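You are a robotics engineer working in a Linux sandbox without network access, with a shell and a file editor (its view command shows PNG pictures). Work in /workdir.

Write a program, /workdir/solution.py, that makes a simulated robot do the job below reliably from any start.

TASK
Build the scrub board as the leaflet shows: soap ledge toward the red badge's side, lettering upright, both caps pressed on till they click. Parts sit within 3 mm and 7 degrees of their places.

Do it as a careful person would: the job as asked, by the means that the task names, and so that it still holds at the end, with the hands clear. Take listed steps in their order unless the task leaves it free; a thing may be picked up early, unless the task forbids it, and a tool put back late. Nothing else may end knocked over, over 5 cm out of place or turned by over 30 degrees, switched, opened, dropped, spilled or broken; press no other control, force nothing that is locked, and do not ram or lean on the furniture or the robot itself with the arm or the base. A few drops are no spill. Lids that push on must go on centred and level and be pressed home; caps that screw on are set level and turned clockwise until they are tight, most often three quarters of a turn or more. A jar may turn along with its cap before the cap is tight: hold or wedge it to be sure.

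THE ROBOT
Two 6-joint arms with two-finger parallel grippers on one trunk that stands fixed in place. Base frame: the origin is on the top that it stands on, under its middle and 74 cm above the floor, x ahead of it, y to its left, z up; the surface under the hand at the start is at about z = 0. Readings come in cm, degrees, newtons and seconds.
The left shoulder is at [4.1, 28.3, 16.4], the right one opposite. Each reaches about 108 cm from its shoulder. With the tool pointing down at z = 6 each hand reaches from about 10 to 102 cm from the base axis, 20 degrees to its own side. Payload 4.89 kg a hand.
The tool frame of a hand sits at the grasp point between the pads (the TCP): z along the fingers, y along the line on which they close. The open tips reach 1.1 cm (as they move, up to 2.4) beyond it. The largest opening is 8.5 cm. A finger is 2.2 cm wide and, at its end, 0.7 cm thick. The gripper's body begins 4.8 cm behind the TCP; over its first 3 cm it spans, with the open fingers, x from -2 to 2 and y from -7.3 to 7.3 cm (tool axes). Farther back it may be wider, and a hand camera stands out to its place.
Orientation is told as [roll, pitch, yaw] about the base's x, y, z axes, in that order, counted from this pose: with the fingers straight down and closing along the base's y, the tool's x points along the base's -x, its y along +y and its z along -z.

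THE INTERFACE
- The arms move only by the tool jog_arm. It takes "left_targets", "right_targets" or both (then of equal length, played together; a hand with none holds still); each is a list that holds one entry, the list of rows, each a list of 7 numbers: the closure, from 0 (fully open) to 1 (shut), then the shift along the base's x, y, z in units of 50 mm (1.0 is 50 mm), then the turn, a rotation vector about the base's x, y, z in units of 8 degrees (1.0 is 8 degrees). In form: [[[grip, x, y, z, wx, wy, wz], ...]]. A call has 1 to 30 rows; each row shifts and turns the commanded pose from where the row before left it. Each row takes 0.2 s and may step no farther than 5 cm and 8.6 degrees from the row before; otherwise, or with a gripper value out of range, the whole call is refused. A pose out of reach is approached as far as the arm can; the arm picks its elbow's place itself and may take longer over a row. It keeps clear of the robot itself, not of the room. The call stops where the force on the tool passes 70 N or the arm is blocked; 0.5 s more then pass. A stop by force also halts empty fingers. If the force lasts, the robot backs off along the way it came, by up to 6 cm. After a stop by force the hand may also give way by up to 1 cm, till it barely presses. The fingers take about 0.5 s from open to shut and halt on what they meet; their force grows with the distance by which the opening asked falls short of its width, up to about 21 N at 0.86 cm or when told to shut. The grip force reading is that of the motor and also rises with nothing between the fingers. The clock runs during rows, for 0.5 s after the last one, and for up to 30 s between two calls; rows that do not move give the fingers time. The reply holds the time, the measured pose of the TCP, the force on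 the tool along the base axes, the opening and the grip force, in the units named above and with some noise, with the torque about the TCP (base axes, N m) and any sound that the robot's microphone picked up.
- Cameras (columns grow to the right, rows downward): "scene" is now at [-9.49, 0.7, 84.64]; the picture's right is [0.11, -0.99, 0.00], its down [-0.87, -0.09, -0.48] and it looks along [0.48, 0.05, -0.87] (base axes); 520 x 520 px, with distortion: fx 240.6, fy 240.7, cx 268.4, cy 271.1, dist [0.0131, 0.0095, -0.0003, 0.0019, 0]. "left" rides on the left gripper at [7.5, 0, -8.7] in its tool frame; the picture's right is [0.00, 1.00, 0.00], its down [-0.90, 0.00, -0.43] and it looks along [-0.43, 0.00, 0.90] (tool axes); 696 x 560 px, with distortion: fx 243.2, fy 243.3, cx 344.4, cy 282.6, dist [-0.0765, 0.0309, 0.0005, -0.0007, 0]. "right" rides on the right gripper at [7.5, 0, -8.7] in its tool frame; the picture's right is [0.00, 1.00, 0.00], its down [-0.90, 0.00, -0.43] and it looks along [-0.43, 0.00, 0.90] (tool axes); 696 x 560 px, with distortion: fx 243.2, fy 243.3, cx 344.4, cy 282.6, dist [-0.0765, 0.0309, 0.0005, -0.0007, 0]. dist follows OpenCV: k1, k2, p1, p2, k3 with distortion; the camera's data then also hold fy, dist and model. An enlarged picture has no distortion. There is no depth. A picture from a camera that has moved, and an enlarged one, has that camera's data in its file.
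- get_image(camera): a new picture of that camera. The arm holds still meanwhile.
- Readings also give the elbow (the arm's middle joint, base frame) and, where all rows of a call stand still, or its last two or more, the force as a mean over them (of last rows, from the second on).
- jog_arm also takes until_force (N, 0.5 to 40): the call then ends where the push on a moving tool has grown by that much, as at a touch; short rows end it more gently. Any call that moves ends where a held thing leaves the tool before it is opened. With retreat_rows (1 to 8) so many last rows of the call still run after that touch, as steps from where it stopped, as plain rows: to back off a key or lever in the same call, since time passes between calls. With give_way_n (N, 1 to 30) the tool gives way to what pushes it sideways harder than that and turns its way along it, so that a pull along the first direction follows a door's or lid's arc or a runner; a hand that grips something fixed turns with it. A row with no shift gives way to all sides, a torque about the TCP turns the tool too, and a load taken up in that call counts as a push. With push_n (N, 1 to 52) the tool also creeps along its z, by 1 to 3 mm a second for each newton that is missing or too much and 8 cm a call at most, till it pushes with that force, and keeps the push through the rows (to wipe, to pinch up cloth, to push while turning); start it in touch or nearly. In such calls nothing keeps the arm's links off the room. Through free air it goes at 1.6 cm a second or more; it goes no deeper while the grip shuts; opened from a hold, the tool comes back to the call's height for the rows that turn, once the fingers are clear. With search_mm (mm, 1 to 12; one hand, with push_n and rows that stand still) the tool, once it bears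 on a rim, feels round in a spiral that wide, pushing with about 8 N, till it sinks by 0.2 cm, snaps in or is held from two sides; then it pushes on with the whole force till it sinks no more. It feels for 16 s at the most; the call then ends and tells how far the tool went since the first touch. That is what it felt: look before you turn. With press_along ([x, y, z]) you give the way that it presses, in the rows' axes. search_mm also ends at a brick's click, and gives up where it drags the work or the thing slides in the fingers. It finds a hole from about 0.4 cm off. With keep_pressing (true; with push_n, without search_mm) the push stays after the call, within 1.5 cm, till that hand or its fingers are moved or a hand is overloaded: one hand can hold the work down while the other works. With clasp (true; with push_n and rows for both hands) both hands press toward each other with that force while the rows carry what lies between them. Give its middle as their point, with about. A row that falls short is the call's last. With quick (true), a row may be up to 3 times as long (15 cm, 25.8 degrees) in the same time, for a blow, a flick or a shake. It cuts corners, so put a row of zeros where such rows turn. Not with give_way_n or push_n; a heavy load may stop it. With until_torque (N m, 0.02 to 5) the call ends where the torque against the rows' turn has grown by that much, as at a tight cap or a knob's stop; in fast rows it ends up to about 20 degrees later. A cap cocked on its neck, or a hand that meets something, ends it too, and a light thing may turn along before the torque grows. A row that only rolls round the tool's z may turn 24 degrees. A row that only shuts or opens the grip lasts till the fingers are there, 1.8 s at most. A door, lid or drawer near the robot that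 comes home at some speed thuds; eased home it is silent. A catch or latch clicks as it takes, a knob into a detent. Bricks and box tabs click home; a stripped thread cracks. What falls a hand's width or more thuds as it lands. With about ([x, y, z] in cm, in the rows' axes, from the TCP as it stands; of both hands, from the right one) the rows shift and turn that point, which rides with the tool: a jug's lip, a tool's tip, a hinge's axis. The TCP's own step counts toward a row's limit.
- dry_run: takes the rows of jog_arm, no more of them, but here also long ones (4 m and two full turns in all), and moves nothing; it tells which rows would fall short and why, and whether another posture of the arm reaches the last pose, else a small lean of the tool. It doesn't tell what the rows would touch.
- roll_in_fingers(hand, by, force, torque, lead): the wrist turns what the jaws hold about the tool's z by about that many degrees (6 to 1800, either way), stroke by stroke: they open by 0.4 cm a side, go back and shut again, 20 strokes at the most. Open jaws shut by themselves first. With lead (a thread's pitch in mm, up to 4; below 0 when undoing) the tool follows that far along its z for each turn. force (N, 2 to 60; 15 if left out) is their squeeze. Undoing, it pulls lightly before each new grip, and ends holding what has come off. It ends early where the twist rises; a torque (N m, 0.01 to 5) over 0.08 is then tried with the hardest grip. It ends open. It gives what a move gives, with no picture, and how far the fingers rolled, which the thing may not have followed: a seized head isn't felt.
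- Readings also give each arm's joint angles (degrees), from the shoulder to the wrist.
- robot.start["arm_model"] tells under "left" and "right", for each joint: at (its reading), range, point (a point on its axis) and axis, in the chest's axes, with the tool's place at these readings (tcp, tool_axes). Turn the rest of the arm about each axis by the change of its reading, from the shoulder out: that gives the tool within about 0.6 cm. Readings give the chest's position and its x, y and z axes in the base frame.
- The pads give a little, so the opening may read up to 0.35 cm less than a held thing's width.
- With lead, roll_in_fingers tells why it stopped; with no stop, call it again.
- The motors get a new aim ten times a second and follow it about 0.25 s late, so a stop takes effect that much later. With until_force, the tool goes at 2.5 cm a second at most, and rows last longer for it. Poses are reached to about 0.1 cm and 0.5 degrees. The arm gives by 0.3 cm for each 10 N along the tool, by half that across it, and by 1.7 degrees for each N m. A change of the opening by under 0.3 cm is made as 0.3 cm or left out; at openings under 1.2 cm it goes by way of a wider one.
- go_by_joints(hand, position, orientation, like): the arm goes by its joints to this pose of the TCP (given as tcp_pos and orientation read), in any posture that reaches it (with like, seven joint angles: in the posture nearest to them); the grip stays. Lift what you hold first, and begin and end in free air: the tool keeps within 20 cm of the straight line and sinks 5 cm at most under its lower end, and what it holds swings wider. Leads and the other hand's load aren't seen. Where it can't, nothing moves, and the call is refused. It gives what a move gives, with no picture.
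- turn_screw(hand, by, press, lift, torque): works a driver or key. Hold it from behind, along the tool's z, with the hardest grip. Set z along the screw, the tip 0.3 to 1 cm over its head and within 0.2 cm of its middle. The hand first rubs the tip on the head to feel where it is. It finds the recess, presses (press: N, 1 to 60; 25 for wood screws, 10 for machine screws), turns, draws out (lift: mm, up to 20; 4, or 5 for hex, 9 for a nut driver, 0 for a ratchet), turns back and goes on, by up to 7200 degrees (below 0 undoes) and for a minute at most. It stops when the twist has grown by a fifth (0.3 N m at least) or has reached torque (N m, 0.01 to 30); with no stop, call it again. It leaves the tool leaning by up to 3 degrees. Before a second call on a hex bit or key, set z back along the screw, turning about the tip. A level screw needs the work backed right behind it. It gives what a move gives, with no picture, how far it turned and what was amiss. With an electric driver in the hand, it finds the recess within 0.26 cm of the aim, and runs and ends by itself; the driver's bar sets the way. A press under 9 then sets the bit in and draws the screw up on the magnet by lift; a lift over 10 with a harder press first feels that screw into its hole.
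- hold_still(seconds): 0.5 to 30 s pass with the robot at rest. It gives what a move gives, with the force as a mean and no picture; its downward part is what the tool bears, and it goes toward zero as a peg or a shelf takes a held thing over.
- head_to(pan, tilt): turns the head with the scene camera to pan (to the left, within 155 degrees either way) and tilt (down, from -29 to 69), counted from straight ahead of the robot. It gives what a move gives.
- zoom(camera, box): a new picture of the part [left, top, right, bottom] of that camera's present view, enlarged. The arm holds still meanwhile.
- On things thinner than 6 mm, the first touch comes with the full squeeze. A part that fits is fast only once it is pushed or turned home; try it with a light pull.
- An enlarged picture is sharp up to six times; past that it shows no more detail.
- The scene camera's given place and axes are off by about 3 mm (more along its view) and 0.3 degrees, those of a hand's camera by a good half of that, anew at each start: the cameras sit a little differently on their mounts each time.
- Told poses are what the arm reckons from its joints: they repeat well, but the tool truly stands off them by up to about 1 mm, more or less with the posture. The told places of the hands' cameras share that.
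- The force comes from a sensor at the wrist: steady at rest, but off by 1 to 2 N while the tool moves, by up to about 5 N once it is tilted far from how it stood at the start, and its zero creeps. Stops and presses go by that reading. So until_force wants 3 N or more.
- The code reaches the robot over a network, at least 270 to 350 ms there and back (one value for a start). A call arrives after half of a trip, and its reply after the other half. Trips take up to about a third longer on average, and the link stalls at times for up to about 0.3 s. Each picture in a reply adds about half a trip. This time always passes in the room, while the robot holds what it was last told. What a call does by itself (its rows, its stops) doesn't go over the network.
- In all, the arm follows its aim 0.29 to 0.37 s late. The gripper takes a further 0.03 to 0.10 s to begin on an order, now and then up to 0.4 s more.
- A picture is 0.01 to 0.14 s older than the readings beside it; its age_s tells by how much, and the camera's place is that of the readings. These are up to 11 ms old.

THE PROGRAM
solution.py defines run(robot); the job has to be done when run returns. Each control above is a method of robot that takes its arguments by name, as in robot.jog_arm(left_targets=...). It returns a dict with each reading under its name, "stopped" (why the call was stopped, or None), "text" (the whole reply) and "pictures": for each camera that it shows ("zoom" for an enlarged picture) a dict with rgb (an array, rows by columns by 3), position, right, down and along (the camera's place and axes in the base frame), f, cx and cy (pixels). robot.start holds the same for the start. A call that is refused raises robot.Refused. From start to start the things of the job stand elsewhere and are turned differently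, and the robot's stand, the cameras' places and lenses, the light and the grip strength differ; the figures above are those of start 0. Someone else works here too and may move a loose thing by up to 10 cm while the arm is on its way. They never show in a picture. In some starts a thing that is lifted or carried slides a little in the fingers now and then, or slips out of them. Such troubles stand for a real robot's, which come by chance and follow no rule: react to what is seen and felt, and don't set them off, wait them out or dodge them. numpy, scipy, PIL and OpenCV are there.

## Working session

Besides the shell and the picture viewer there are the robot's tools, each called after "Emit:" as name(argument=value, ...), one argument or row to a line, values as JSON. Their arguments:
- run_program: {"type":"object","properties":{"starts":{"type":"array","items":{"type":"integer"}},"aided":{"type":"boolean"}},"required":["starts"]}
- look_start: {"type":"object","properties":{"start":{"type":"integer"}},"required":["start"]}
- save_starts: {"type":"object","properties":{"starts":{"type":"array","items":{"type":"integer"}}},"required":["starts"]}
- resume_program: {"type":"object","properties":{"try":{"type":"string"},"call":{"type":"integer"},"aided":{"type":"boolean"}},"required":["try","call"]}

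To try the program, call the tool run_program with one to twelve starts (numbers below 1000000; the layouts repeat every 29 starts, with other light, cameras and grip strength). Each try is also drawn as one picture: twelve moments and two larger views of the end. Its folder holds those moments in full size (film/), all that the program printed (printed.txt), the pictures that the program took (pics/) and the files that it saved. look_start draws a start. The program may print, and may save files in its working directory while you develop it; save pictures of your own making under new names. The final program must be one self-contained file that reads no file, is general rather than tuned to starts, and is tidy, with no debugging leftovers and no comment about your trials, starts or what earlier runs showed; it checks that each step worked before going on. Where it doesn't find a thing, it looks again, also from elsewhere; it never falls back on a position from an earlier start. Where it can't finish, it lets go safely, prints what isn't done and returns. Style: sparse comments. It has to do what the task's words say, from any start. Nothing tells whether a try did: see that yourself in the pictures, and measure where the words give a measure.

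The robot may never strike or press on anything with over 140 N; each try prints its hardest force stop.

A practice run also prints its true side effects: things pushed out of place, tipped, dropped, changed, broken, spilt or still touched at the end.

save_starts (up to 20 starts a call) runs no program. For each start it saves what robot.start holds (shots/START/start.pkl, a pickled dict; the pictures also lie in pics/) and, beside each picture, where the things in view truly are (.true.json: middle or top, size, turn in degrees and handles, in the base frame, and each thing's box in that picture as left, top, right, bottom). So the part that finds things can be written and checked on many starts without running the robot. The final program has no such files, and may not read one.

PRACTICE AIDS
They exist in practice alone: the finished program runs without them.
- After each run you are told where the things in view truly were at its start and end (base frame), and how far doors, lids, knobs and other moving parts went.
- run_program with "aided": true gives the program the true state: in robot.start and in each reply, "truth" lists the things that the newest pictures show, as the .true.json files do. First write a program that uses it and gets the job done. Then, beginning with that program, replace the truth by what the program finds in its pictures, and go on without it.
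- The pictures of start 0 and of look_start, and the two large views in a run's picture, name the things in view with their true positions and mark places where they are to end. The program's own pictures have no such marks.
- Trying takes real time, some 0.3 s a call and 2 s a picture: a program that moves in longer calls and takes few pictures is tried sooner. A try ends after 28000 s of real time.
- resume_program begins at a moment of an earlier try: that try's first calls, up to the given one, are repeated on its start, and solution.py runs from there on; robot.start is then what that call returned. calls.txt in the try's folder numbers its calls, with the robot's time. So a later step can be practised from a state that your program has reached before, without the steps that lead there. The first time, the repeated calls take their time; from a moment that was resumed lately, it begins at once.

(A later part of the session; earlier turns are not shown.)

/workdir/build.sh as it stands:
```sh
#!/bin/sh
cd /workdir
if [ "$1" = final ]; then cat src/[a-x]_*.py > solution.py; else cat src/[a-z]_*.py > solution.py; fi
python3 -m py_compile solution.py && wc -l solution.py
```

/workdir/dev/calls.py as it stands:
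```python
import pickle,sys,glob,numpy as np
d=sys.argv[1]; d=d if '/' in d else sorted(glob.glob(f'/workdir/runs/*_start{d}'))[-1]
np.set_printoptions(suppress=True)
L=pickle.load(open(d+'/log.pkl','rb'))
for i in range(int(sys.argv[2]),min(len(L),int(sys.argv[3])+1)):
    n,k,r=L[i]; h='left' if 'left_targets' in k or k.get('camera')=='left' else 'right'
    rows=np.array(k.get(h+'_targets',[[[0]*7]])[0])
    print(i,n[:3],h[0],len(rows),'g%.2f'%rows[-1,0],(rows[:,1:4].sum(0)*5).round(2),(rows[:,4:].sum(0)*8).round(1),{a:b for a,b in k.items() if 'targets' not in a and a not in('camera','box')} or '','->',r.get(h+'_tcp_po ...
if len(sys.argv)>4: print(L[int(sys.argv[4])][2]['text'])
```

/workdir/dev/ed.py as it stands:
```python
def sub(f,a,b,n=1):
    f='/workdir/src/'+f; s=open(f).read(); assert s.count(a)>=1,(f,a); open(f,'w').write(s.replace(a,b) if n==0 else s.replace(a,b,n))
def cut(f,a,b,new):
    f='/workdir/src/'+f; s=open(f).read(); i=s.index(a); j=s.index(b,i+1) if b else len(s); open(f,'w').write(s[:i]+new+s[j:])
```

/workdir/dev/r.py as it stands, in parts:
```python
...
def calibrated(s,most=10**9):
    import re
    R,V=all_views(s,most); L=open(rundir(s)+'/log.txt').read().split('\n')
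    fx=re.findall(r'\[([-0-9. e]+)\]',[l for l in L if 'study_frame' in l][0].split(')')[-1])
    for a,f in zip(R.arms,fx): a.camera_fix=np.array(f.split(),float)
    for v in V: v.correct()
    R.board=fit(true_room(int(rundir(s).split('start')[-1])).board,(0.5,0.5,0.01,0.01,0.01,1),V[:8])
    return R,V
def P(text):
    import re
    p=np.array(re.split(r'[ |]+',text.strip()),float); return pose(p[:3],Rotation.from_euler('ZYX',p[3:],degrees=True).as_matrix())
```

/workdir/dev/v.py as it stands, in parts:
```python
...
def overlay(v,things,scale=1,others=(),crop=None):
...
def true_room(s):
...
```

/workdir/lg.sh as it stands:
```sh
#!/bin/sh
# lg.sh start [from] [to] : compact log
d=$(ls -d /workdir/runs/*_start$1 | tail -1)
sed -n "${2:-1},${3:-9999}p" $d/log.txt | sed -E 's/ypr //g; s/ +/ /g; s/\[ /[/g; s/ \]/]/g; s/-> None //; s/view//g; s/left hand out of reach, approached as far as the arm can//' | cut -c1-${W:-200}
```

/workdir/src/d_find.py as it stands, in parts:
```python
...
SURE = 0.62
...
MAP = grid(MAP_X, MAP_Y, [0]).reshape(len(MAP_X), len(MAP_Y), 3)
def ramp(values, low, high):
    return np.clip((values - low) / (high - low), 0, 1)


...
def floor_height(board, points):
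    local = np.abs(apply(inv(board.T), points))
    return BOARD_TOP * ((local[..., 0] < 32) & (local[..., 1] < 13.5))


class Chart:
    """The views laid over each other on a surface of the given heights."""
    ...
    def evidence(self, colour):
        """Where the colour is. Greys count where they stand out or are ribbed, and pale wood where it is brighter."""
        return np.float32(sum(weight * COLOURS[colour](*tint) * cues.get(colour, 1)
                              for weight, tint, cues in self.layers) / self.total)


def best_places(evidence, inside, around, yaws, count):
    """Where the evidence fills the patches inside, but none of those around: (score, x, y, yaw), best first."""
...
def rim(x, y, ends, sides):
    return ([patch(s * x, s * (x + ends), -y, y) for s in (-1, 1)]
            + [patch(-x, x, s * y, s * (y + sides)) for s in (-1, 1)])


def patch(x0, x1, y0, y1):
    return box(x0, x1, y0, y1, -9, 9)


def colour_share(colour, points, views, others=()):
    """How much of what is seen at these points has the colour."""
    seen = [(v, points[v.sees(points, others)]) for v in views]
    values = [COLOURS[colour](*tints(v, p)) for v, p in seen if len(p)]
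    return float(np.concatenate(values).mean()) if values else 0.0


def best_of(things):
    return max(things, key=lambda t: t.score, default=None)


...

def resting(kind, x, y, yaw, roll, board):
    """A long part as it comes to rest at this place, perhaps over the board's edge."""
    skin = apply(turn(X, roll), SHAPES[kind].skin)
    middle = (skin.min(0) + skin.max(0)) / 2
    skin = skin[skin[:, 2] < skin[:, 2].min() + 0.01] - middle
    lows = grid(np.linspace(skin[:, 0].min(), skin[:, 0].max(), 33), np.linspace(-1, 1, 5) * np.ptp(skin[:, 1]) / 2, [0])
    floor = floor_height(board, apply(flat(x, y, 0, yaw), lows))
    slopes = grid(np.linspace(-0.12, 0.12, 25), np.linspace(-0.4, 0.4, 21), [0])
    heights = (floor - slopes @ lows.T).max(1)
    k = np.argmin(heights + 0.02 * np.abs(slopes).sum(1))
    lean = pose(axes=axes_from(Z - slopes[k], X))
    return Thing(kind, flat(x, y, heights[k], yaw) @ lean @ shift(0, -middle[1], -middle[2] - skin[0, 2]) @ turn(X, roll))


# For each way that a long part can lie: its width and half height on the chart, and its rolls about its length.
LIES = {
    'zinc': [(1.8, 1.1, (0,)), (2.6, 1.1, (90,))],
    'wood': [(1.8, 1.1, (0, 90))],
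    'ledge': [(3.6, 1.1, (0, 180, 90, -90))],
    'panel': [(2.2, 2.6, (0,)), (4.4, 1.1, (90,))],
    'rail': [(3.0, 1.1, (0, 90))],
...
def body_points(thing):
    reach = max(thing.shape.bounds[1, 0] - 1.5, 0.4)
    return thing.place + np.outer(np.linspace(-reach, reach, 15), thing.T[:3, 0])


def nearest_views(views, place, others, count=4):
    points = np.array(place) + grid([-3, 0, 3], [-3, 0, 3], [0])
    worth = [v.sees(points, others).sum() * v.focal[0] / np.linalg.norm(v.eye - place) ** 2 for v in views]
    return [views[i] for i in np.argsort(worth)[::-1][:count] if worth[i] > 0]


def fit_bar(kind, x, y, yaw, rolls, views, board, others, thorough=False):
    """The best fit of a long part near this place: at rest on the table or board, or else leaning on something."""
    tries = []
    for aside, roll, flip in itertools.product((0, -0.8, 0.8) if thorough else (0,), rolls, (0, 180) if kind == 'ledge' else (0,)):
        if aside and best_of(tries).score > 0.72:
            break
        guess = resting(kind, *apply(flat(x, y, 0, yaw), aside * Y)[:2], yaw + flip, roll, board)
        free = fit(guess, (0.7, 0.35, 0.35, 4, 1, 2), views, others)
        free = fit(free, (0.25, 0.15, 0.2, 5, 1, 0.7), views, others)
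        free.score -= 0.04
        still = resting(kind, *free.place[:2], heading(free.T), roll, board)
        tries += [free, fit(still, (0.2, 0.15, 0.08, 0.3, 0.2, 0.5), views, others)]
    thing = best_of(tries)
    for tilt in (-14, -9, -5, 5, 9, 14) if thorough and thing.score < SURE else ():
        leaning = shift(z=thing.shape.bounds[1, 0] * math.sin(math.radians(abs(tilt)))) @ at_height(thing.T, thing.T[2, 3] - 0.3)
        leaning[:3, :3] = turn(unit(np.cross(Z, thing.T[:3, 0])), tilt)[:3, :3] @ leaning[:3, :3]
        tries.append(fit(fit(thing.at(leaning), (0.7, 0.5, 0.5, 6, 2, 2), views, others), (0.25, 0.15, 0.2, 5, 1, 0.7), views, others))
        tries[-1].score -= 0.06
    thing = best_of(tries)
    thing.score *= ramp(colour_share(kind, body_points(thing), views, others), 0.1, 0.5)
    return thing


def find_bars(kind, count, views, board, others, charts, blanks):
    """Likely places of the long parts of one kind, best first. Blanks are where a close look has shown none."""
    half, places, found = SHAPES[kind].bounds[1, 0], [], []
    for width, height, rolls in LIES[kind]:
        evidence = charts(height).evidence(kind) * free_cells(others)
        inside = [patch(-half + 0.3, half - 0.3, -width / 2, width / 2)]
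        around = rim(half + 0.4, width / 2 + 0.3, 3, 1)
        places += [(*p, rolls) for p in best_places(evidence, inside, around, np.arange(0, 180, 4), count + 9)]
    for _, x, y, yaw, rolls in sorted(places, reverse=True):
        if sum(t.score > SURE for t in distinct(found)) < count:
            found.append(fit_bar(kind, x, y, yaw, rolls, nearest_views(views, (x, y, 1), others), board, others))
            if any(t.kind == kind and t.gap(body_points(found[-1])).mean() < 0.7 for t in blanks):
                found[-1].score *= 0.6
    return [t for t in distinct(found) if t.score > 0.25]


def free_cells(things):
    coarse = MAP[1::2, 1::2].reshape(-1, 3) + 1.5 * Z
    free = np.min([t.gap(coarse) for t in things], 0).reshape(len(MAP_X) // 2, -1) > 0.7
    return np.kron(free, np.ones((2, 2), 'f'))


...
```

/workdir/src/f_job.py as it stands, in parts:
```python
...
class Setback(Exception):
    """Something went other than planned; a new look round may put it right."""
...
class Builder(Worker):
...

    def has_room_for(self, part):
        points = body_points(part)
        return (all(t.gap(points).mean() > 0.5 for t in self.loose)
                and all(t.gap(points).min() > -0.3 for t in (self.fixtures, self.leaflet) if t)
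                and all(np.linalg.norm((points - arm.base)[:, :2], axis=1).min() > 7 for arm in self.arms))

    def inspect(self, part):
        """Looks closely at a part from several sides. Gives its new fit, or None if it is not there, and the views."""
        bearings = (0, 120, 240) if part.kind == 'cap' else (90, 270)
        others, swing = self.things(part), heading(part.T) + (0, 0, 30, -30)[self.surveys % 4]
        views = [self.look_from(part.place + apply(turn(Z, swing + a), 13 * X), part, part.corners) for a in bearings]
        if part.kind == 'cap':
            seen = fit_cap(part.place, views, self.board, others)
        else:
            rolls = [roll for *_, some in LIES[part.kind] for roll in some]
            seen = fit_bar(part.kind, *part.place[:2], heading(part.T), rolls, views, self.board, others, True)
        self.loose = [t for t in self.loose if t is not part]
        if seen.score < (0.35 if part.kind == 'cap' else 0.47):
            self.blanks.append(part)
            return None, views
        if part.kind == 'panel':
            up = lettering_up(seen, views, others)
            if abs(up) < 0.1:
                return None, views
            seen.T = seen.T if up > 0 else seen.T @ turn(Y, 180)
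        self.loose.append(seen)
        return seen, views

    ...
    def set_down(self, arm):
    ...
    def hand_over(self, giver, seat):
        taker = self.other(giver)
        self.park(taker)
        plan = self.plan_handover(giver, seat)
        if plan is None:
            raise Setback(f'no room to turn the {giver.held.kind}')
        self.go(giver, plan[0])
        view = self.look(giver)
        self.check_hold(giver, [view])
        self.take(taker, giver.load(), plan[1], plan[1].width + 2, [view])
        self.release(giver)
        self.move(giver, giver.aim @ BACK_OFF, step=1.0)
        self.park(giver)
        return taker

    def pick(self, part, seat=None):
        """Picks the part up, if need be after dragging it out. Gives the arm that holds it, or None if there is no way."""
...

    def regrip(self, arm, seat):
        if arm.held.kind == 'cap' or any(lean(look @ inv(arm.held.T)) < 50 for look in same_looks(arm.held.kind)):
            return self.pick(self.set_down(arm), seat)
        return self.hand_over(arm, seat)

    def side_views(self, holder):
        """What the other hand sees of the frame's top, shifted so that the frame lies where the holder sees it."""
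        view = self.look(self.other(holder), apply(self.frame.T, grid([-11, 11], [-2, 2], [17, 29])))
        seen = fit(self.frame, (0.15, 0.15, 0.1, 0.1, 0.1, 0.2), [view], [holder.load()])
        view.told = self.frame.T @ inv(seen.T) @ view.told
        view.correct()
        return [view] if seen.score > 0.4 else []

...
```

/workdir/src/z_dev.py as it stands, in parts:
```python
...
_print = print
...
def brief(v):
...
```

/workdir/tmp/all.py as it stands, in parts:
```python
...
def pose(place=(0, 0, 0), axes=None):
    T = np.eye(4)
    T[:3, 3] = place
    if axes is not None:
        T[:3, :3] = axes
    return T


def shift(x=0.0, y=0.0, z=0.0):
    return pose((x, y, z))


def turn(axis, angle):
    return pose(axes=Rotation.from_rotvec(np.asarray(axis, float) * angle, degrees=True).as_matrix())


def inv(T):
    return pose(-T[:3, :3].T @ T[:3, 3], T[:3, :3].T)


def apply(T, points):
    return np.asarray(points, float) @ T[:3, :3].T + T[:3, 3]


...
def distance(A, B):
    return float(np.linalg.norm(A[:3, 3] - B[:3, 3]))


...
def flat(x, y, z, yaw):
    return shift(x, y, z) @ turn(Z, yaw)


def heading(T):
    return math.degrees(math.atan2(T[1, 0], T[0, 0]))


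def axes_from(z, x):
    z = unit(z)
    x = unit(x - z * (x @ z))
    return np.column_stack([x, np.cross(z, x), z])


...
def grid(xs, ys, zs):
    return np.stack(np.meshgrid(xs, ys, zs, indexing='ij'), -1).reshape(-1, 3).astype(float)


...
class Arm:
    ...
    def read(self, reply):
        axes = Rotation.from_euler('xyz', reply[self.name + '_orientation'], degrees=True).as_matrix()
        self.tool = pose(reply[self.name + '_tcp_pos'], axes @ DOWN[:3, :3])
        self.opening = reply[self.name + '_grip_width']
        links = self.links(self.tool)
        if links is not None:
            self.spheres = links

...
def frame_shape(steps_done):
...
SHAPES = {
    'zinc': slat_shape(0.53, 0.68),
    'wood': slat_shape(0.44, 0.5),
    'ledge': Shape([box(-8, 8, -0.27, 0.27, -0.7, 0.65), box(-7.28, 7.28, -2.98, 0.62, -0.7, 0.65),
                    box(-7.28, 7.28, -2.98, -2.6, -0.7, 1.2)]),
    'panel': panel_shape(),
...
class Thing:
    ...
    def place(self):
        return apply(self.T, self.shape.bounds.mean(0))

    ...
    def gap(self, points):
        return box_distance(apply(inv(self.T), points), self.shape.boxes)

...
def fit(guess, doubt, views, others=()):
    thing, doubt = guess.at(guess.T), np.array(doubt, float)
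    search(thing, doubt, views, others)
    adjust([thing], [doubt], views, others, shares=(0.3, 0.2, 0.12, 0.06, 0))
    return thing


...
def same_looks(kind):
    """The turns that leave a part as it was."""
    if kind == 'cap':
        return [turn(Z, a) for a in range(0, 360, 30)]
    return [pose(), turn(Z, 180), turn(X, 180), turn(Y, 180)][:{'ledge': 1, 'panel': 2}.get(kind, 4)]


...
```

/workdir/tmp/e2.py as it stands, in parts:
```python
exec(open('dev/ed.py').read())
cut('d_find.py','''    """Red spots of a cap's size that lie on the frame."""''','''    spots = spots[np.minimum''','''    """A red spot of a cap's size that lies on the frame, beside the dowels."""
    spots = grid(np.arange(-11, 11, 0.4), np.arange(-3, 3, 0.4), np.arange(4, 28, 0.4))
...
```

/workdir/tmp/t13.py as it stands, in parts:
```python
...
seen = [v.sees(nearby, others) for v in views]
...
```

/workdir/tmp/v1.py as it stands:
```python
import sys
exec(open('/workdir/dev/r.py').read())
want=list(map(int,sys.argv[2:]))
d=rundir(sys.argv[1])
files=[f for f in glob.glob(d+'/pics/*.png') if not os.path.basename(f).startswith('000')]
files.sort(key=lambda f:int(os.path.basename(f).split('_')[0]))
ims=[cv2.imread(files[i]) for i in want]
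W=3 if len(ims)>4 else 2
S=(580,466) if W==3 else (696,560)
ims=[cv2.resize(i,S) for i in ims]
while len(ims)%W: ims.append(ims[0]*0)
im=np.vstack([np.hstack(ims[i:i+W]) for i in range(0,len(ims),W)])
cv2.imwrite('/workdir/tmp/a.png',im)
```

View /workdir/tmp/a.png

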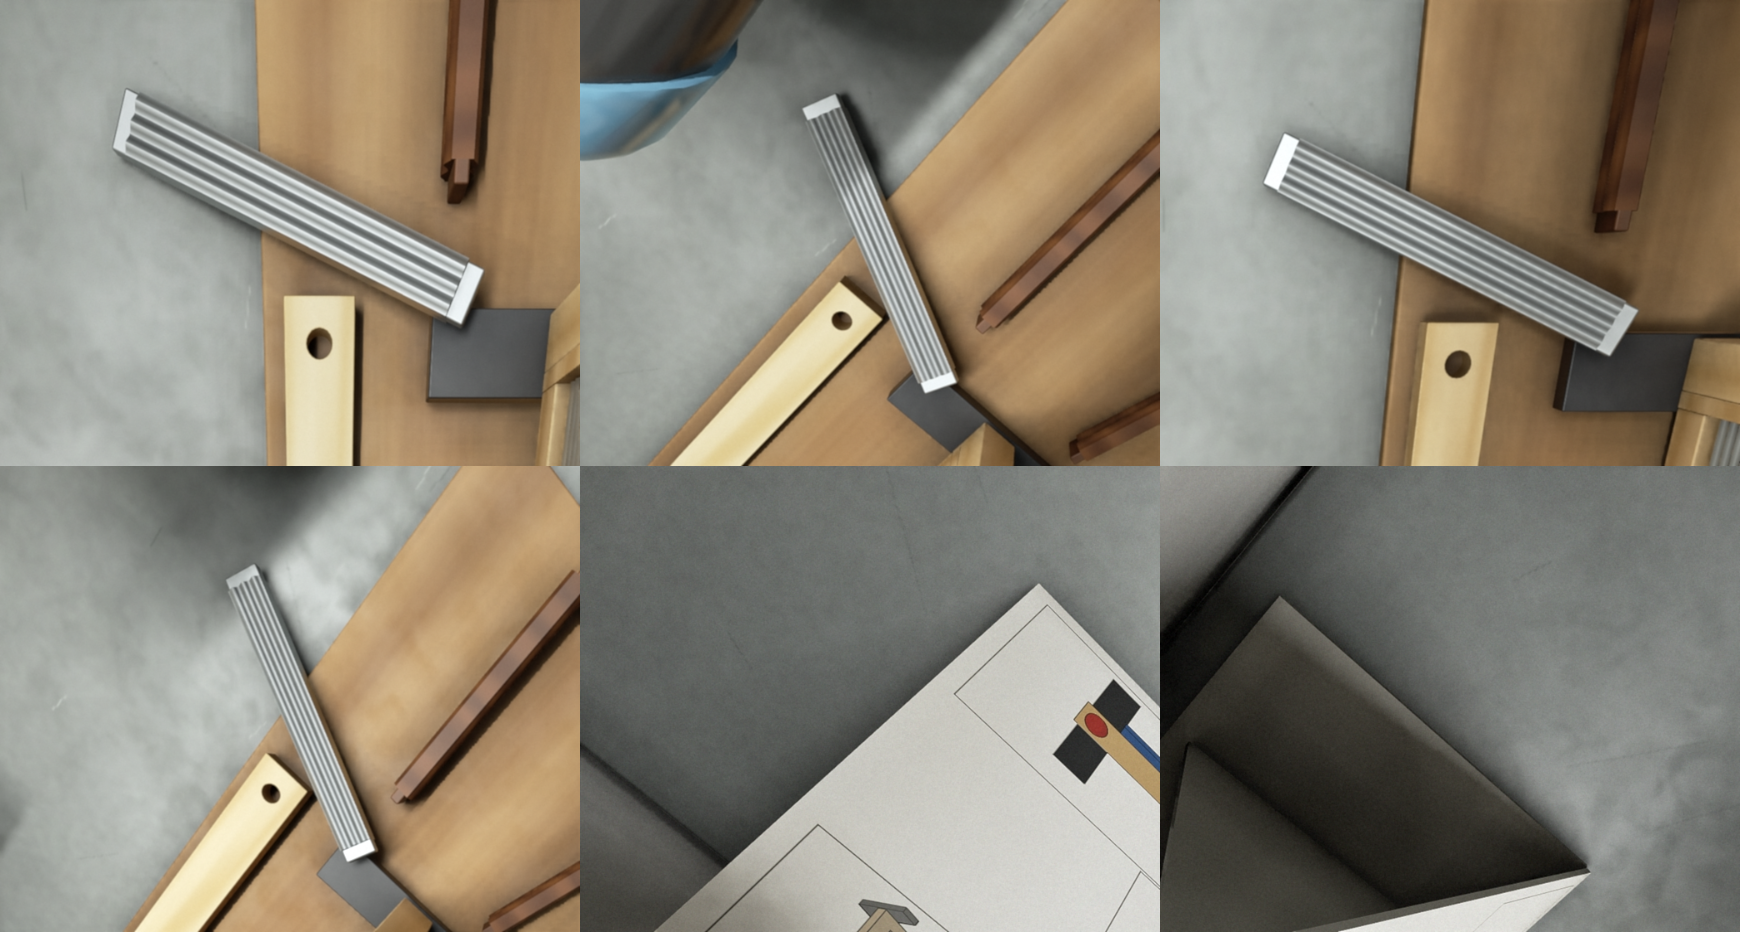

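```bash
cd /workdir && python3 - <<'E'
exec(open('dev/ed.py').read())
cut('d_find.py',"def resting(","# For each way that a long part",'''def resting(kind, x, y, yaw, roll, board, supports=()):
    """A long part as it comes to rest at this place, perhaps over the board's edge or on one of the supports."""
    skin = apply(turn(X, roll), SHAPES[kind].skin)
    middle = (skin.min(0) + skin.max(0)) / 2
    skin = skin[skin[:, 2] < skin[:, 2].min() + 0.01] - middle
    lows = grid(np.linspace(skin[:, 0].min(), skin[:, 0].max(), 33), np.linspace(-1, 1, 5) * np.ptp(skin[:, 1]) / 2, [0])
    ground = apply(flat(x, y, 0, yaw), lows)
    floor = floor_height(board, ground)
    for thing, z in itertools.product([t for t in supports if t.gap(ground).min() < 2], np.arange(0.5, 4, 0.15)):
        floor = np.maximum(floor, z * (thing.gap(ground + z * Z) < 0.05))
    slopes = grid(np.linspace(-0.3, 0.3, 61), np.linspace(-0.4, 0.4, 21), [0])
    heights = (floor - slopes @ lows.T).max(1)
    k = np.argmin(heights + 0.02 * np.abs(slopes).sum(1))
    lean = pose(axes=axes_from(Z - slopes[k], X))
    return Thing(kind, flat(x, y, heights[k], yaw) @ lean @ shift(0, -middle[1], -middle[2] - skin[0, 2]) @ turn(X, roll))


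''')
cut('d_find.py',"def fit_bar(","def find_bars",'''def bar_guesses(kind, T, roll, tilt, board, others):
    """The part at rest on the ground and on what lies there, or else leaning at this tilt."""
    guesses = [resting(kind, *T[:2, 3], heading(T), roll, board, supports) for supports in ((), others)]
    if tilt:
        height = guesses[0].T[2, 3] - 0.3 + SHAPES[kind].bounds[1, 0] * math.sin(math.radians(abs(tilt)))
        return [Thing(kind, flat(*guesses[0].T[:2, 3], height, heading(T)) @ turn(Y, tilt) @ turn(X, roll))]
    return guesses[:1 + (distance(guesses[0].T, guesses[1].T) > 0.15)]


def fit_bar(kind, x, y, yaw, rolls, views, board, others, thorough=False):
    """The best fit of a long part near this place. Fits at rest count for more than free ones."""
    tries, flips = [], (0, 180) if kind == 'ledge' else (0,)
    tilts, asides = ((0, -6, 6, -12, 12), (0, -0.8, 0.8)) if thorough else ((0,), (0,))
    for tilt, aside in itertools.product(tilts, asides):
        if tries and best_of(tries).score > (SURE - 0.04 if tilt else 0.72):
            break
        for roll, flip in itertools.product(rolls, flips):
            for guess in bar_guesses(kind, flat(x, y, 0, yaw + flip) @ shift(y=aside), roll, tilt, board, others):
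                free = fit(guess, (0.7, 0.35, 0.35, 4, 1, 2), views, others)
                free = fit(free, (0.25, 0.15, 0.2, 5, 1, 0.7), views, others)
                free.score -= 0.06 if tilt else 0.04
                tries += [free] + [fit(still, (0.2, 0.15, 0.08, 0.3, 0.2, 0.5), views, others) for still in
                                   bar_guesses(kind, flat(*free.place, heading(free.T)), roll, 0, board, others)]
    thing = best_of(tries)
    thing.score *= ramp(colour_share(kind, body_points(thing), views, others), 0.1, 0.5)
    return thing


''')
cut('f_job.py',"    def has_room_for","    def inspect",'''    def has_room_for(self, part, apart=0.5):
        """Whether such a part could lie there: out of the fixed things, and not in another part's place."""
        points = body_points(part)
        return (all(t.gap(points).mean() > apart for t in self.loose)
                and all(t.gap(points).min() > -0.3 for t in (self.fixtures, self.leaflet) if t)
                and all(np.linalg.norm((points - arm.base)[:, :2], axis=1).min() > 7 for arm in self.arms))

''')
sub('f_job.py',"""        if seen.score < (0.35 if part.kind == 'cap' else 0.47):""","""        if seen.score < (0.35 if part.kind == 'cap' else 0.47) or not self.has_room_for(seen, 0.0):""")
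E
./build.sh; cat > tmp/z5.py <<'E'
exec(open('/workdir/dev/r.py').read())
R,V=calibrated(457,128)
fixed=[Thing('frame',P('32.07 7.98 0.91|-90.0 -0.0 -0.1'),frame_shape(3)),Thing('rail',P('21.08 8.01 1.54|89.9 0.0 -0.2'))]
ims=[]
for ids,g in (((68,69),(20.34,21.53,155.4)),((100,101),(20.2,21.5,155.9)),((102,103),(20.25,21.55,153.2)),((123,124),(19.71,20.84,148.9))):
    t0=time.time(); vs=[V[i] for i in ids]
    t=fit_bar('zinc',*g,(0,90),vs,R.board,fixed,True); _print(brief(t),'%.1fs'%(time.time()-t0))
    ims+=[cv2.resize(overlay(v,[t],2,crop=30),(440,440))[...,::-1] for v in vs]
for a,b in ((48,64),(76,92)):
    nv=nearest_views(V[a:b],(20.3,21.5,1),fixed); _print(brief(fit_bar('zinc',20.3,21.5,155,(90,),nv,R.board,fixed)))
cv2.imwrite('tmp/a.png',np.vstack([np.hstack(ims[:4]),np.hstack(ims[4:])]))
E
python3 tmp/z5.py
```

```text
1868 solution.py
zinc 0.59 (20.26 21.62 1.87|156.1 9.7 85.1) 1.0s
zinc 0.65 (20.26 21.65 1.70|156.1 9.3 90.1) 2.1s
zinc 0.60 (20.26 21.66 1.77|156.0 9.2 89.8) 1.2s
zinc 0.64 (19.75 20.87 1.75|148.8 9.4 87.6) 2.0s
zinc 0.65 (20.21 21.61 1.71|155.6 8.8 89.9)
zinc 0.66 (20.17 21.57 1.55|156.0 9.1 87.9)
```

View /workdir/tmp/a.png

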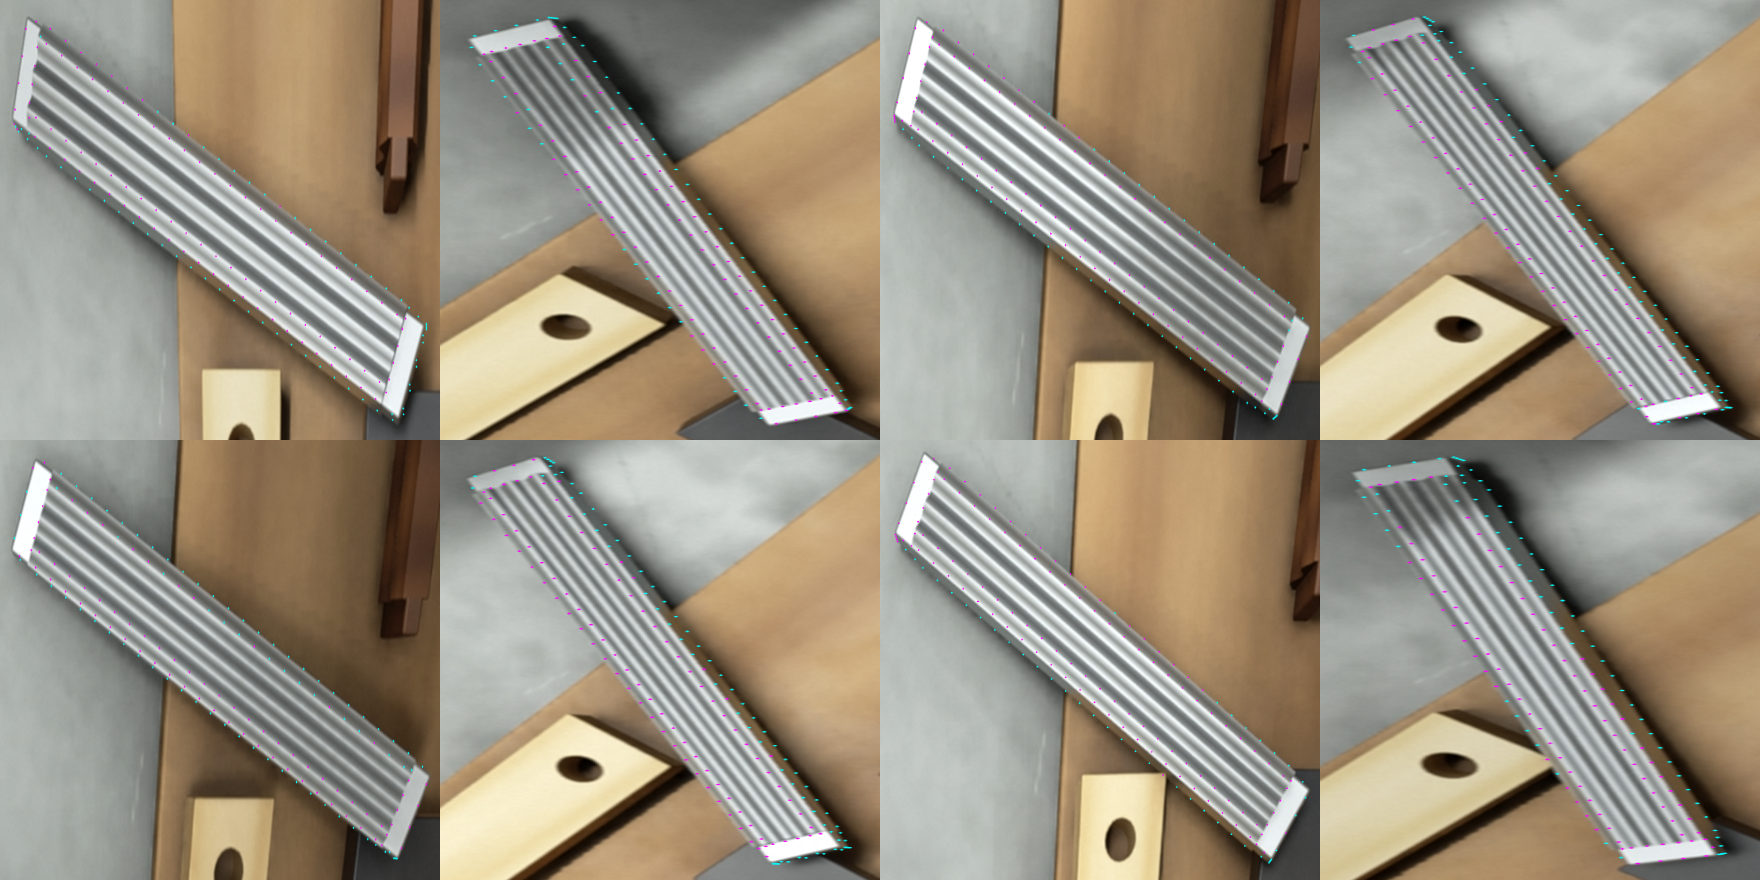

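```bash
cd /workdir && python3 - <<'E'
exec(open('dev/ed.py').read())
sub('f_job.py',"""                and all(t.gap(points).min() > -0.3 for t in (self.fixtures, self.leaflet) if t)
""","""                and all(t.gap(points).min() > least for t, least in ((self.fixtures, -1.5), (self.leaflet, 0.1)) if t)
""")
sub('f_job.py',"""        if plan is None:
            raise Setback(f'no room to turn the {giver.held.kind}')
""","""        if plan is None:
            return None
""")
cut('f_job.py',"    def regrip","    def side_views","""    def regrip(self, arm, seat):
        on_its_side = arm.held.kind != 'cap' and all(lean(look @ inv(arm.held.T)) > 50 for look in same_looks(arm.held.kind))
        return on_its_side and self.hand_over(arm, seat) or self.pick(self.set_down(arm), seat)

""")
E
./build.sh; ./lg.sh 457 | sed -n '/#60[0-9] /,/Step 11/p' | cut -c1-200;  python3 dev/calls.py 457 624 629; ./lg.sh 449 | sed -n '/^Step 1/,/#277/p' | grep -E "zinc|survey|Step" | grep -v -E "hold|take|seated" | cut -c1-170
```

```text
1867 solution.py
 #603 seated? rail 241 rail 0.68 (32.14 8.00 25.14|-90.1 0.0 0.5) -> True
 #609 inspect [cap 0.99 (43.25 14.75 1.50|0.0 0.0 0.0)] -> [cap 0.77 (43.32 14.63 2.01|0.0 -0.0 0.1), [242, 243, 244]] 
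 #614 take [left, cap 0.77 (43.32 14.63 2.01|0.0 -0.0 0.1), G[(0.49 -0.13 1.88|165.0 -15.0 180.0) w2.2 c1.5], 4.20, [242, 243, 244]] open 2.16 last 0.72
 #616 hold [246] cap 0.72 (-0.08 0.01 1.98|-180.0 16.0 -179.9) F 0.00 (32.12 7.96 0.85|-90.0 -0.1 0.2)
 #618 hold [247] cap 0.60 (-0.64 0.06 2.59|-180.0 34.5 -180.0) F 0.74 (32.15 8.02 0.85|-90.4 -0.1 0.3)
 #620 hold [248] cap 0.63 (0.01 0.02 1.99|-180.0 14.9 179.5) F 0.67 (32.07 8.02 0.87|-89.9 -0.1 0.1)
 #622 hold [249] cap 0.62 (-0.06 -0.01 2.08|180.0 14.9 179.2) F 0.70 (32.13 8.06 0.85|-90.4 -0.2 0.3)
 #623 lookout [left, (32.31 -1.25 31.15|149.7 -14.6 179.4), [9.17, 0, 26.00]] -> (17.67 -7.35 33.50|-45.0 0.0 180.0) 
 #626 hold [250, 251] cap 0.72 (-0.36 0.02 2.37|-180.0 8.0 178.8) F 0.68 (32.01 8.03 0.86|-90.4 -0.1 -0.1)
 #626 t=1515 stopped in row 13 (left hand): force | [] | z 30.02 F [1.0, -0.3, 1.1]
 #627 lower [left, (9.17 0.00 26.00|60.0 0.0 0.0), 0.00, 1.95] -> True 
 #627 t=1517 | ['heard: thud'] | z 30.02 F [0.5, -0.3, 0.0]
 #632 seated? cap 252 frame 0.49 (31.83 8.06 0.86|-90.4 0.0 0.1) -> False
 #634 seated? cap 253 frame 0.68 (32.09 7.98 0.86|-90.9 -0.1 -0.2) -> False
Step 11: the cap is not in its seat.
624 get l 1 g0.00 [0 0 0] [0 0 0]  -> None None F None w None 
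625 zoo r 1 g0.00 [0 0 0] [0 0 0]  -> None None F None w None 
626 jog l 15 g1.00 [-0.4   0.12 -1.88] [-3.  -5.9 -0.1] {'until_force': 4} -> [31.96, -1.13, 30.02] [1.2, 7.9, -30.2] F [1.0, -0.3, 1.1] w 2.16 stopped in row 13 (left hand): the force on the tool changed by as much as was asked; the commanded pose now lies on the row's line, as far along as the tool got
627 jog l 3 g0.55 [0. 0. 0.] [0. 0. 0.]  -> [31.95, -1.13, 30.02] [1.2, 8.0, -30.2] F [0.5, -0.3, 0.0] w 3.83 
628 jog l 2 g0.55 [-0.01  0.01  2.7 ] [0. 0. 0.]  -> [31.94, -1.14, 32.73] [1.2, 7.9, -30.2] F [0.6, 0.3, -0.4] w 3.83 
629 jog r 22 g0.00 [ 20.36 -37.69  -0.02] [   0.3   -0.  -135.1]  -> [37.95, -44.96, 33.51] [0.3, 0.1, 0.0] F [1.2, 0.5, 0.9] w 8.52 
Step 1: the zinc is no longer where it was.
 #77 inspect [zinc 0.50 (52.33 -4.35 0.81|91.0 -0.4 89.9)] -> [None, [32, 33]] 
 #82 inspect [zinc 0.48 (64.24 -39.65 0.89|165.6 -0.1 4.0)] -> [None, [34, 35]] 
 #86 inspect [zinc 0.43 (53.26 -29.44 0.94|89.2 -0.0 -0.0)] -> [None, [36, 37]] 
 #91 inspect [zinc 0.40 (16.35 29.79 0.62|115.0 0.1 90.0)] -> [zinc 0.65 (16.47 28.99 0.93|115.4 -0.1 0.3), [38, 39]] 
 #95 inspect [zinc 0.37 (49.58 36.11 1.57|76.2 0.0 90.0)] -> [None, [40, 41]] 
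 #97 survey [] 
 zinc 0.75 (27.11 -9.10 1.82|90.9 -0.1 3.4)
 zinc 0.73 (37.64 42.82 1.87|92.4 0.0 0.2)
 zinc 0.65 (16.47 28.99 0.93|115.4 -0.1 0.3)
 #102 inspect [zinc 0.75 (27.11 -9.10 1.82|90.9 -0.1 3.4)] -> [zinc 0.69 (27.22 -9.05 1.80|91.0 0.0 -0.0), [42, 43]] 
 #129 inspect [zinc 0.73 (37.64 42.82 1.87|92.4 0.0 0.2)] -> [zinc 0.70 (37.70 42.79 1.86|92.4 -0.1 -0.0), [52, 53]] 
 #155 inspect [zinc 0.65 (16.47 28.99 0.93|115.4 -0.1 0.3)] -> [zinc 0.65 (16.47 28.99 0.97|115.4 -0.2 0.1), [62, 63]] 
 #172 inspect [zinc 0.00 (56.05 40.04 1.16|-89.4 0.2 0.2)] -> [zinc 0.69 (55.85 39.99 0.92|-89.2 0.1 0.3), [66, 67]] 
Step 4: no zinc can be picked up.
 #232 inspect [zinc 0.33 (51.35 36.49 0.89|91.3 -0.0 0.0)] -> [None, [92, 93]] 
 #237 inspect [zinc 0.25 (47.49 43.43 1.93|119.7 0.0 -0.0)] -> [None, [94, 95]] 
 #237 survey [] 
Step 4: no zinc can be picked up.
 #270 survey [] 
 zinc 0.71 (31.54 0.94 1.85|90.1 0.0 -0.2)
 #275 inspect [zinc 0.71 (31.54 0.94 1.85|90.1 0.0 -0.2)] -> [zinc 0.72 (31.56 0.96 1.93|90.1 -0.0 -0.4), [112, 113]] 
```

```bash
cd /workdir && cat > tmp/z6.py <<'E'
exec(open('/workdir/dev/r.py').read())
R,V=calibrated(457,254)
ims=[]
for i,h,hv in ((246,'-0.08 0.01 1.98|-180.0 16.0 -179.9',246),(247,'-0.64 0.06 2.59|-180.0 34.5 -180.0',247),(249,'-0.06 -0.01 2.08|180.0 14.9 179.2',249),(250,'-0.36 0.02 2.37|-180.0 8.0 178.8',250),(251,'-0.36 0.02 2.37|-180.0 8.0 178.8',250),(251,'-0.08 0.01 1.98|-180.0 16.0 -179.9',250)):
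    for v in V[246:252]:
        v.blockers=[b for b in v.blockers]
    t=Thing('cap',V[hv].tool@P(h))
    ims.append(cv2.resize(overlay(V[i],[t],6,crop=120),(560,560))[...,::-1])
cv2.imwrite('tmp/a.png',np.vstack([np.hstack(ims[:3]),np.hstack(ims[3:])]))
E
python3 tmp/z6.py; cp tmp/a.png tmp/b.png; python3 tmp/v1.py 449 15 17 18 77 78 97
```

```text
(no output)
```

View /workdir/tmp/b.png

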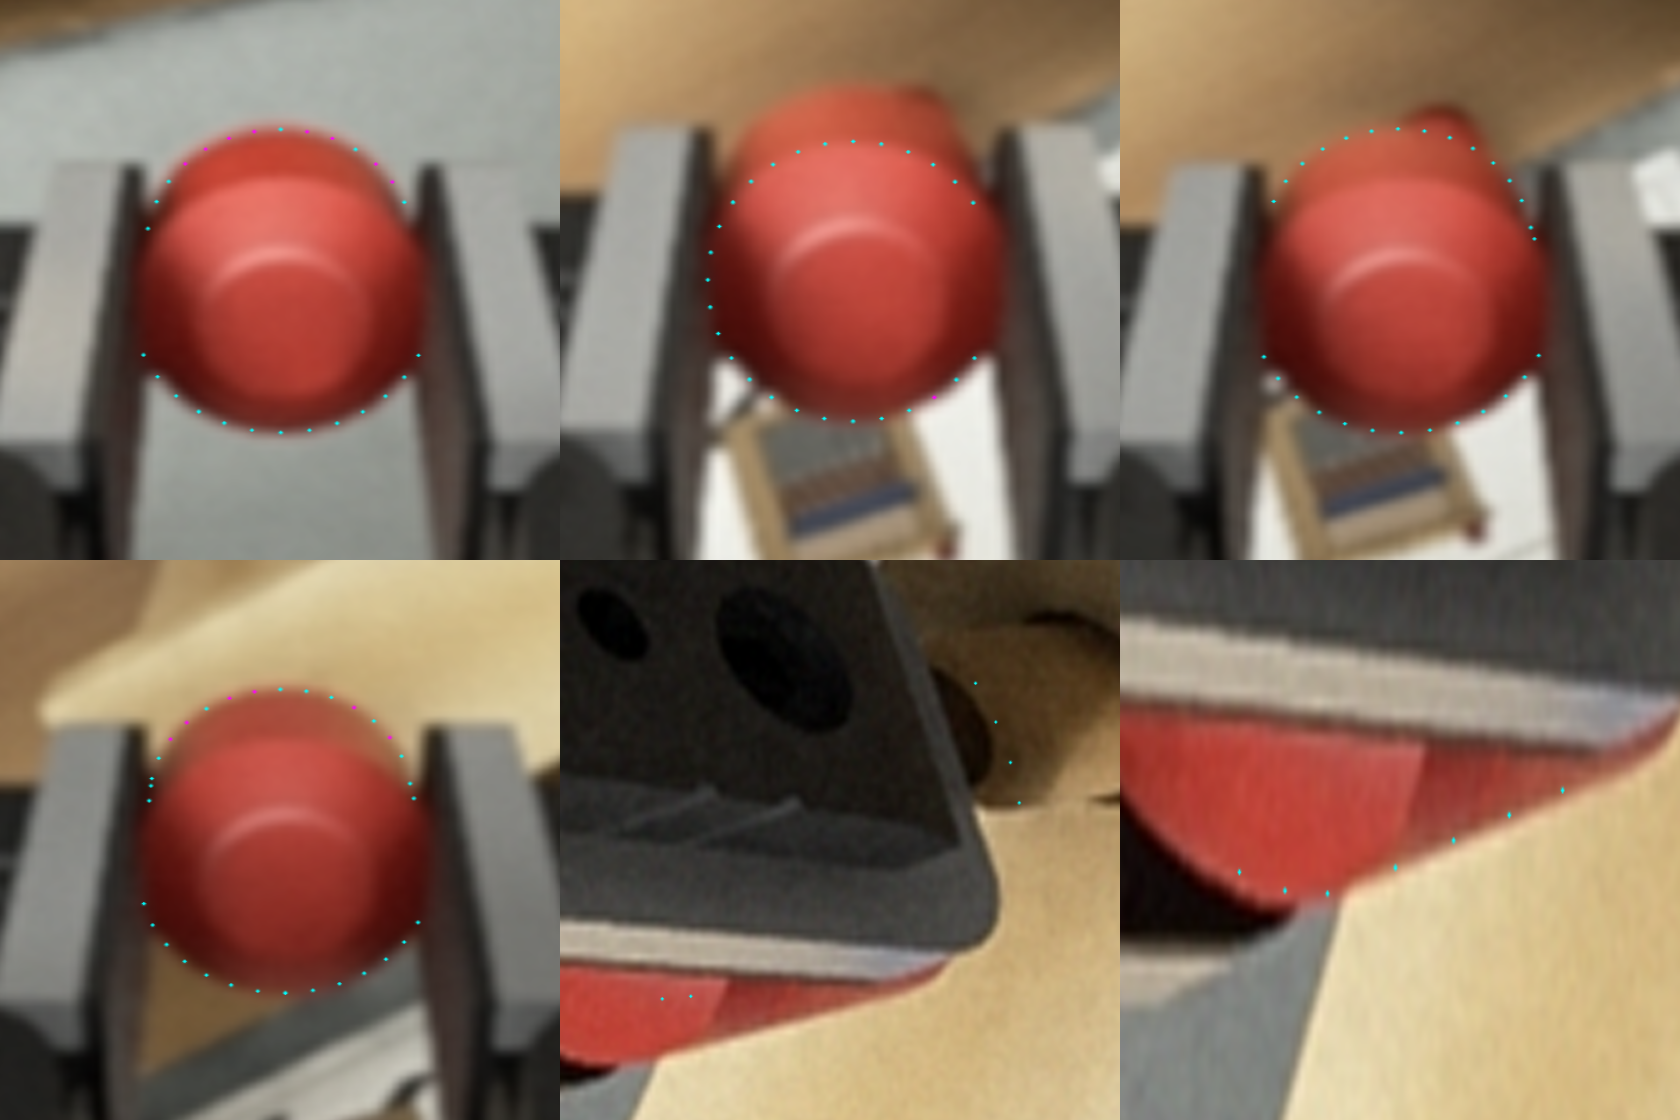

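View /workdir/tmp/a.png

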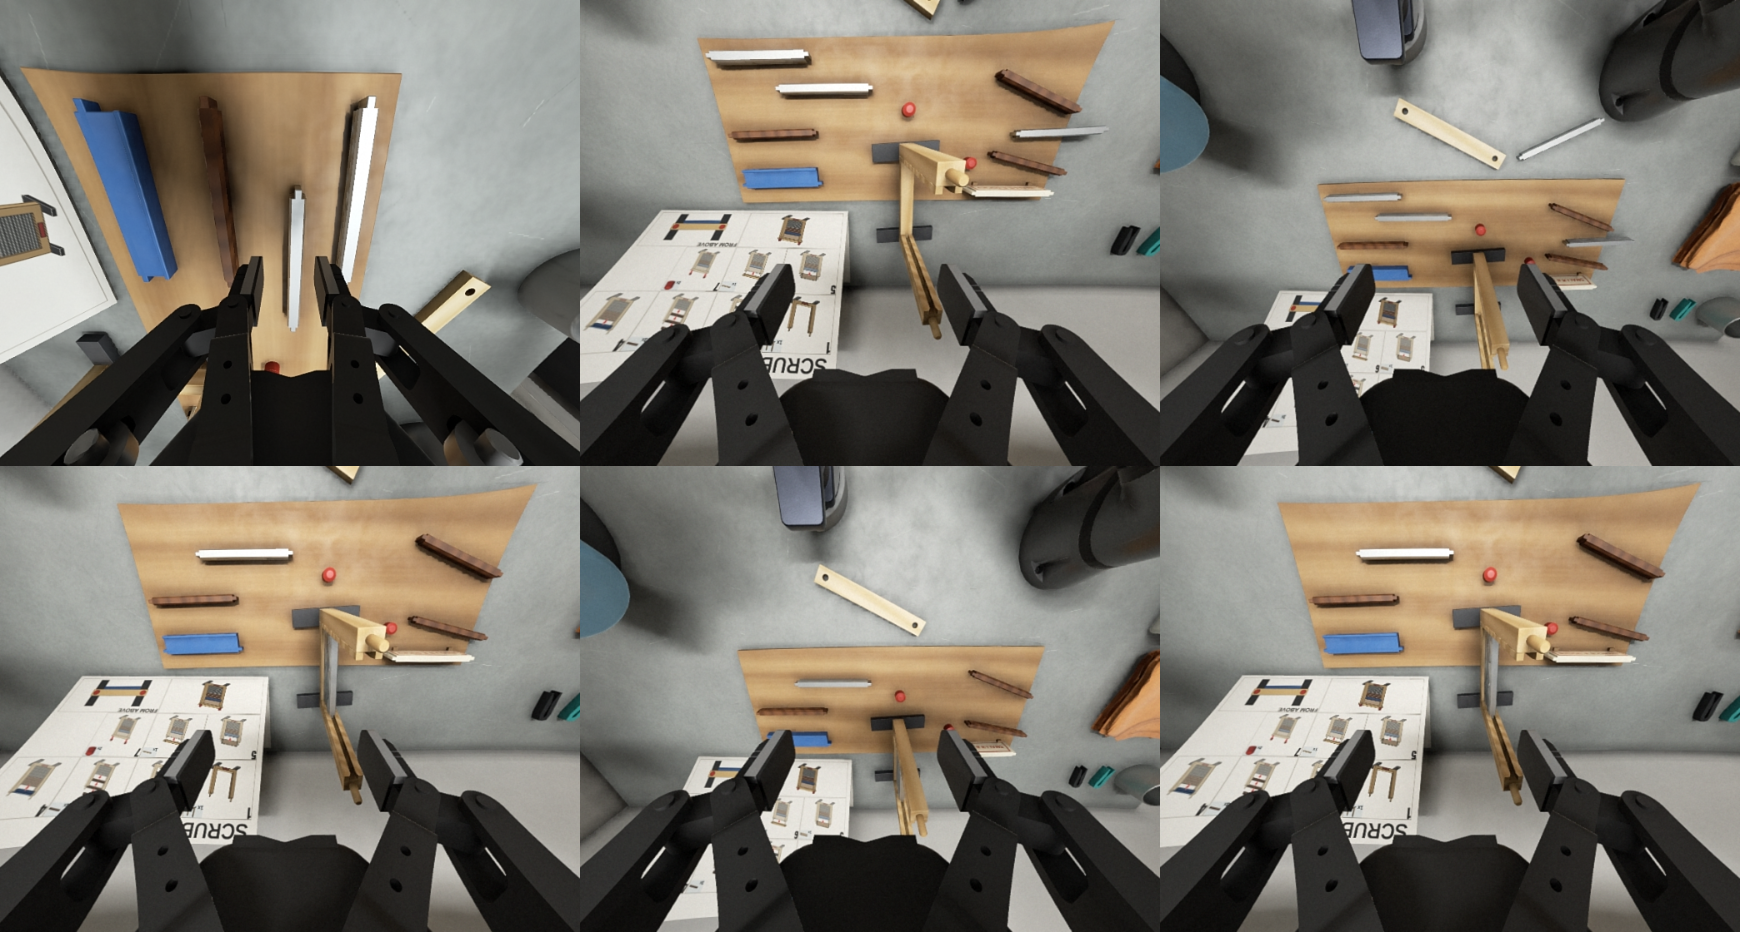

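```bash
cd /workdir && ./lg.sh 449 | sed -n '/#97 survey/,+16p;/#237 survey/,+13p' | cut -c1-100; cat > tmp/z7.py <<'E'
exec(open('/workdir/dev/r.py').read())
R,V=calibrated(449,96)
fixed=[Thing('frame',P('50.08 15.74 0.52|-175.9 -3.1 -0.1'),frame_shape(3)),true_room(449).leaflet]
for a,b in ((16,32),(76,92)):
    views=V[a:b]; ch=Chart(views,floor_height(R.board,MAP)+1.1,fixed); ev=ch.evidence('zinc')*free_cells(fixed)
    for width,_,rolls in LIES['zinc']:
        for p in best_places(ev,[patch(-7.7,7.7,-width/2,width/2)],rim(8.4,width/2+0.3,3,1),np.arange(0,180,4),10):
            if np.hypot(p[1]-31.5,p[2]-1)<4:
                nv=nearest_views(views,(p[1],p[2],1),fixed); t=fit_bar('zinc',*p[1:],rolls,nv,R.board,fixed)
                _print(width,np.round(p,2),brief(t),brief(nv),colour_share('zinc',body_points(t),nv,fixed))
cv2.imwrite('tmp/a.png',cv2.resize(np.uint8(255*ev[::-1,::-1]),None,fx=2,fy=2))
E
python3 tmp/z7.py
```

```text
 #97 survey [] 
 board 0.76 (37.58 13.34 0.01|-89.2 0.0 -0.0)
 frame 0.84 (50.10 15.77 0.54|-175.9 -3.1 -0.1)
 leaflet 0.93 (53.39 -17.03 0.45|-90.6 0.0 -30.1)
 cap 0.98 (43.50 27.75 1.50|0.0 0.0 0.0)
 cap 0.98 (34.75 15.25 1.50|0.0 0.0 0.0)
 ledge 0.85 (47.45 -8.80 1.51|-89.0 0.1 0.5)
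 wood 0.70 (43.05 39.15 1.99|78.1 0.0 -0.0)
 wood 0.69 (31.67 37.22 1.88|70.5 0.0 0.0)
 wood 0.68 (38.23 -8.93 1.87|90.4 -0.0 0.2)
 rail 0.80 (15.91 8.99 0.62|63.9 -0.0 0.0)
 panel 0.64 (31.61 0.93 0.50|90.0 0.3 -3.2)
 zinc 0.75 (27.11 -9.10 1.82|90.9 -0.1 3.4)
 zinc 0.73 (37.64 42.82 1.87|92.4 0.0 0.2)
 zinc 0.65 (16.47 28.99 0.93|115.4 -0.1 0.3)
 #102 inspect [zinc 0.75 (27.11 -9.10 1.82|90.9 -0.1 3.4)] -> [zinc 0.69 (27.22 -9.05 1.80|91.0 0.0 
 #107 take [right, zinc 0.69 (27.22 -9.05 1.80|91.0 0.0 -0.0), G[(2.30 0.00 1.95|180.0 0.0 180.0) w1
 #237 survey [] 
 board 0.76 (37.58 13.34 0.01|-89.2 0.0 -0.0)
 frame 0.78 (50.11 15.79 0.52|-175.9 -3.1 -0.1)
 leaflet 0.90 (53.40 -17.04 0.46|-90.7 -0.1 -30.2)
 cap 0.98 (43.50 27.75 1.50|0.0 0.0 0.0)
 cap 0.97 (34.75 15.50 1.50|0.0 0.0 0.0)
 ledge 0.80 (47.47 -8.79 1.48|-88.9 0.1 0.8)
 wood 0.74 (31.70 37.23 1.85|70.4 0.1 0.0)
 wood 0.74 (38.25 -8.94 1.85|90.9 0.2 6.5)
 wood 0.69 (43.07 39.14 1.91|78.1 -0.0 0.1)
 rail 0.82 (15.93 8.99 0.64|63.9 -0.0 -0.2)
 panel 0.67 (31.42 0.94 2.68|89.8 -0.6 10.9)
Step 4: no zinc can be picked up.
 #270 survey [] 
1.8 [ 0.79 31.5   1.   88.  ] zinc 0.73 (31.55 0.92 1.87|90.1 -0.1 -0.1) [view21, view17, view29, view25] 1.0
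2.6 [ 0.6 31.5  1.  88. ] zinc 0.51 (31.98 0.91 2.11|90.1 0.1 90.0) [view21, view17, view29, view25] 0.9993886351585388
1.8 [ 0.82 31.5   1.   88.  ] zinc 0.76 (31.29 0.96 1.70|90.1 -0.0 12.8) [view90, view82, view77, view85] 1.0
2.6 [ 0.63 31.5   1.   88.  ] zinc 0.51 (31.93 0.95 2.10|89.8 -1.4 96.5) [view90, view82, view77, view85] 0.987415075302124
```

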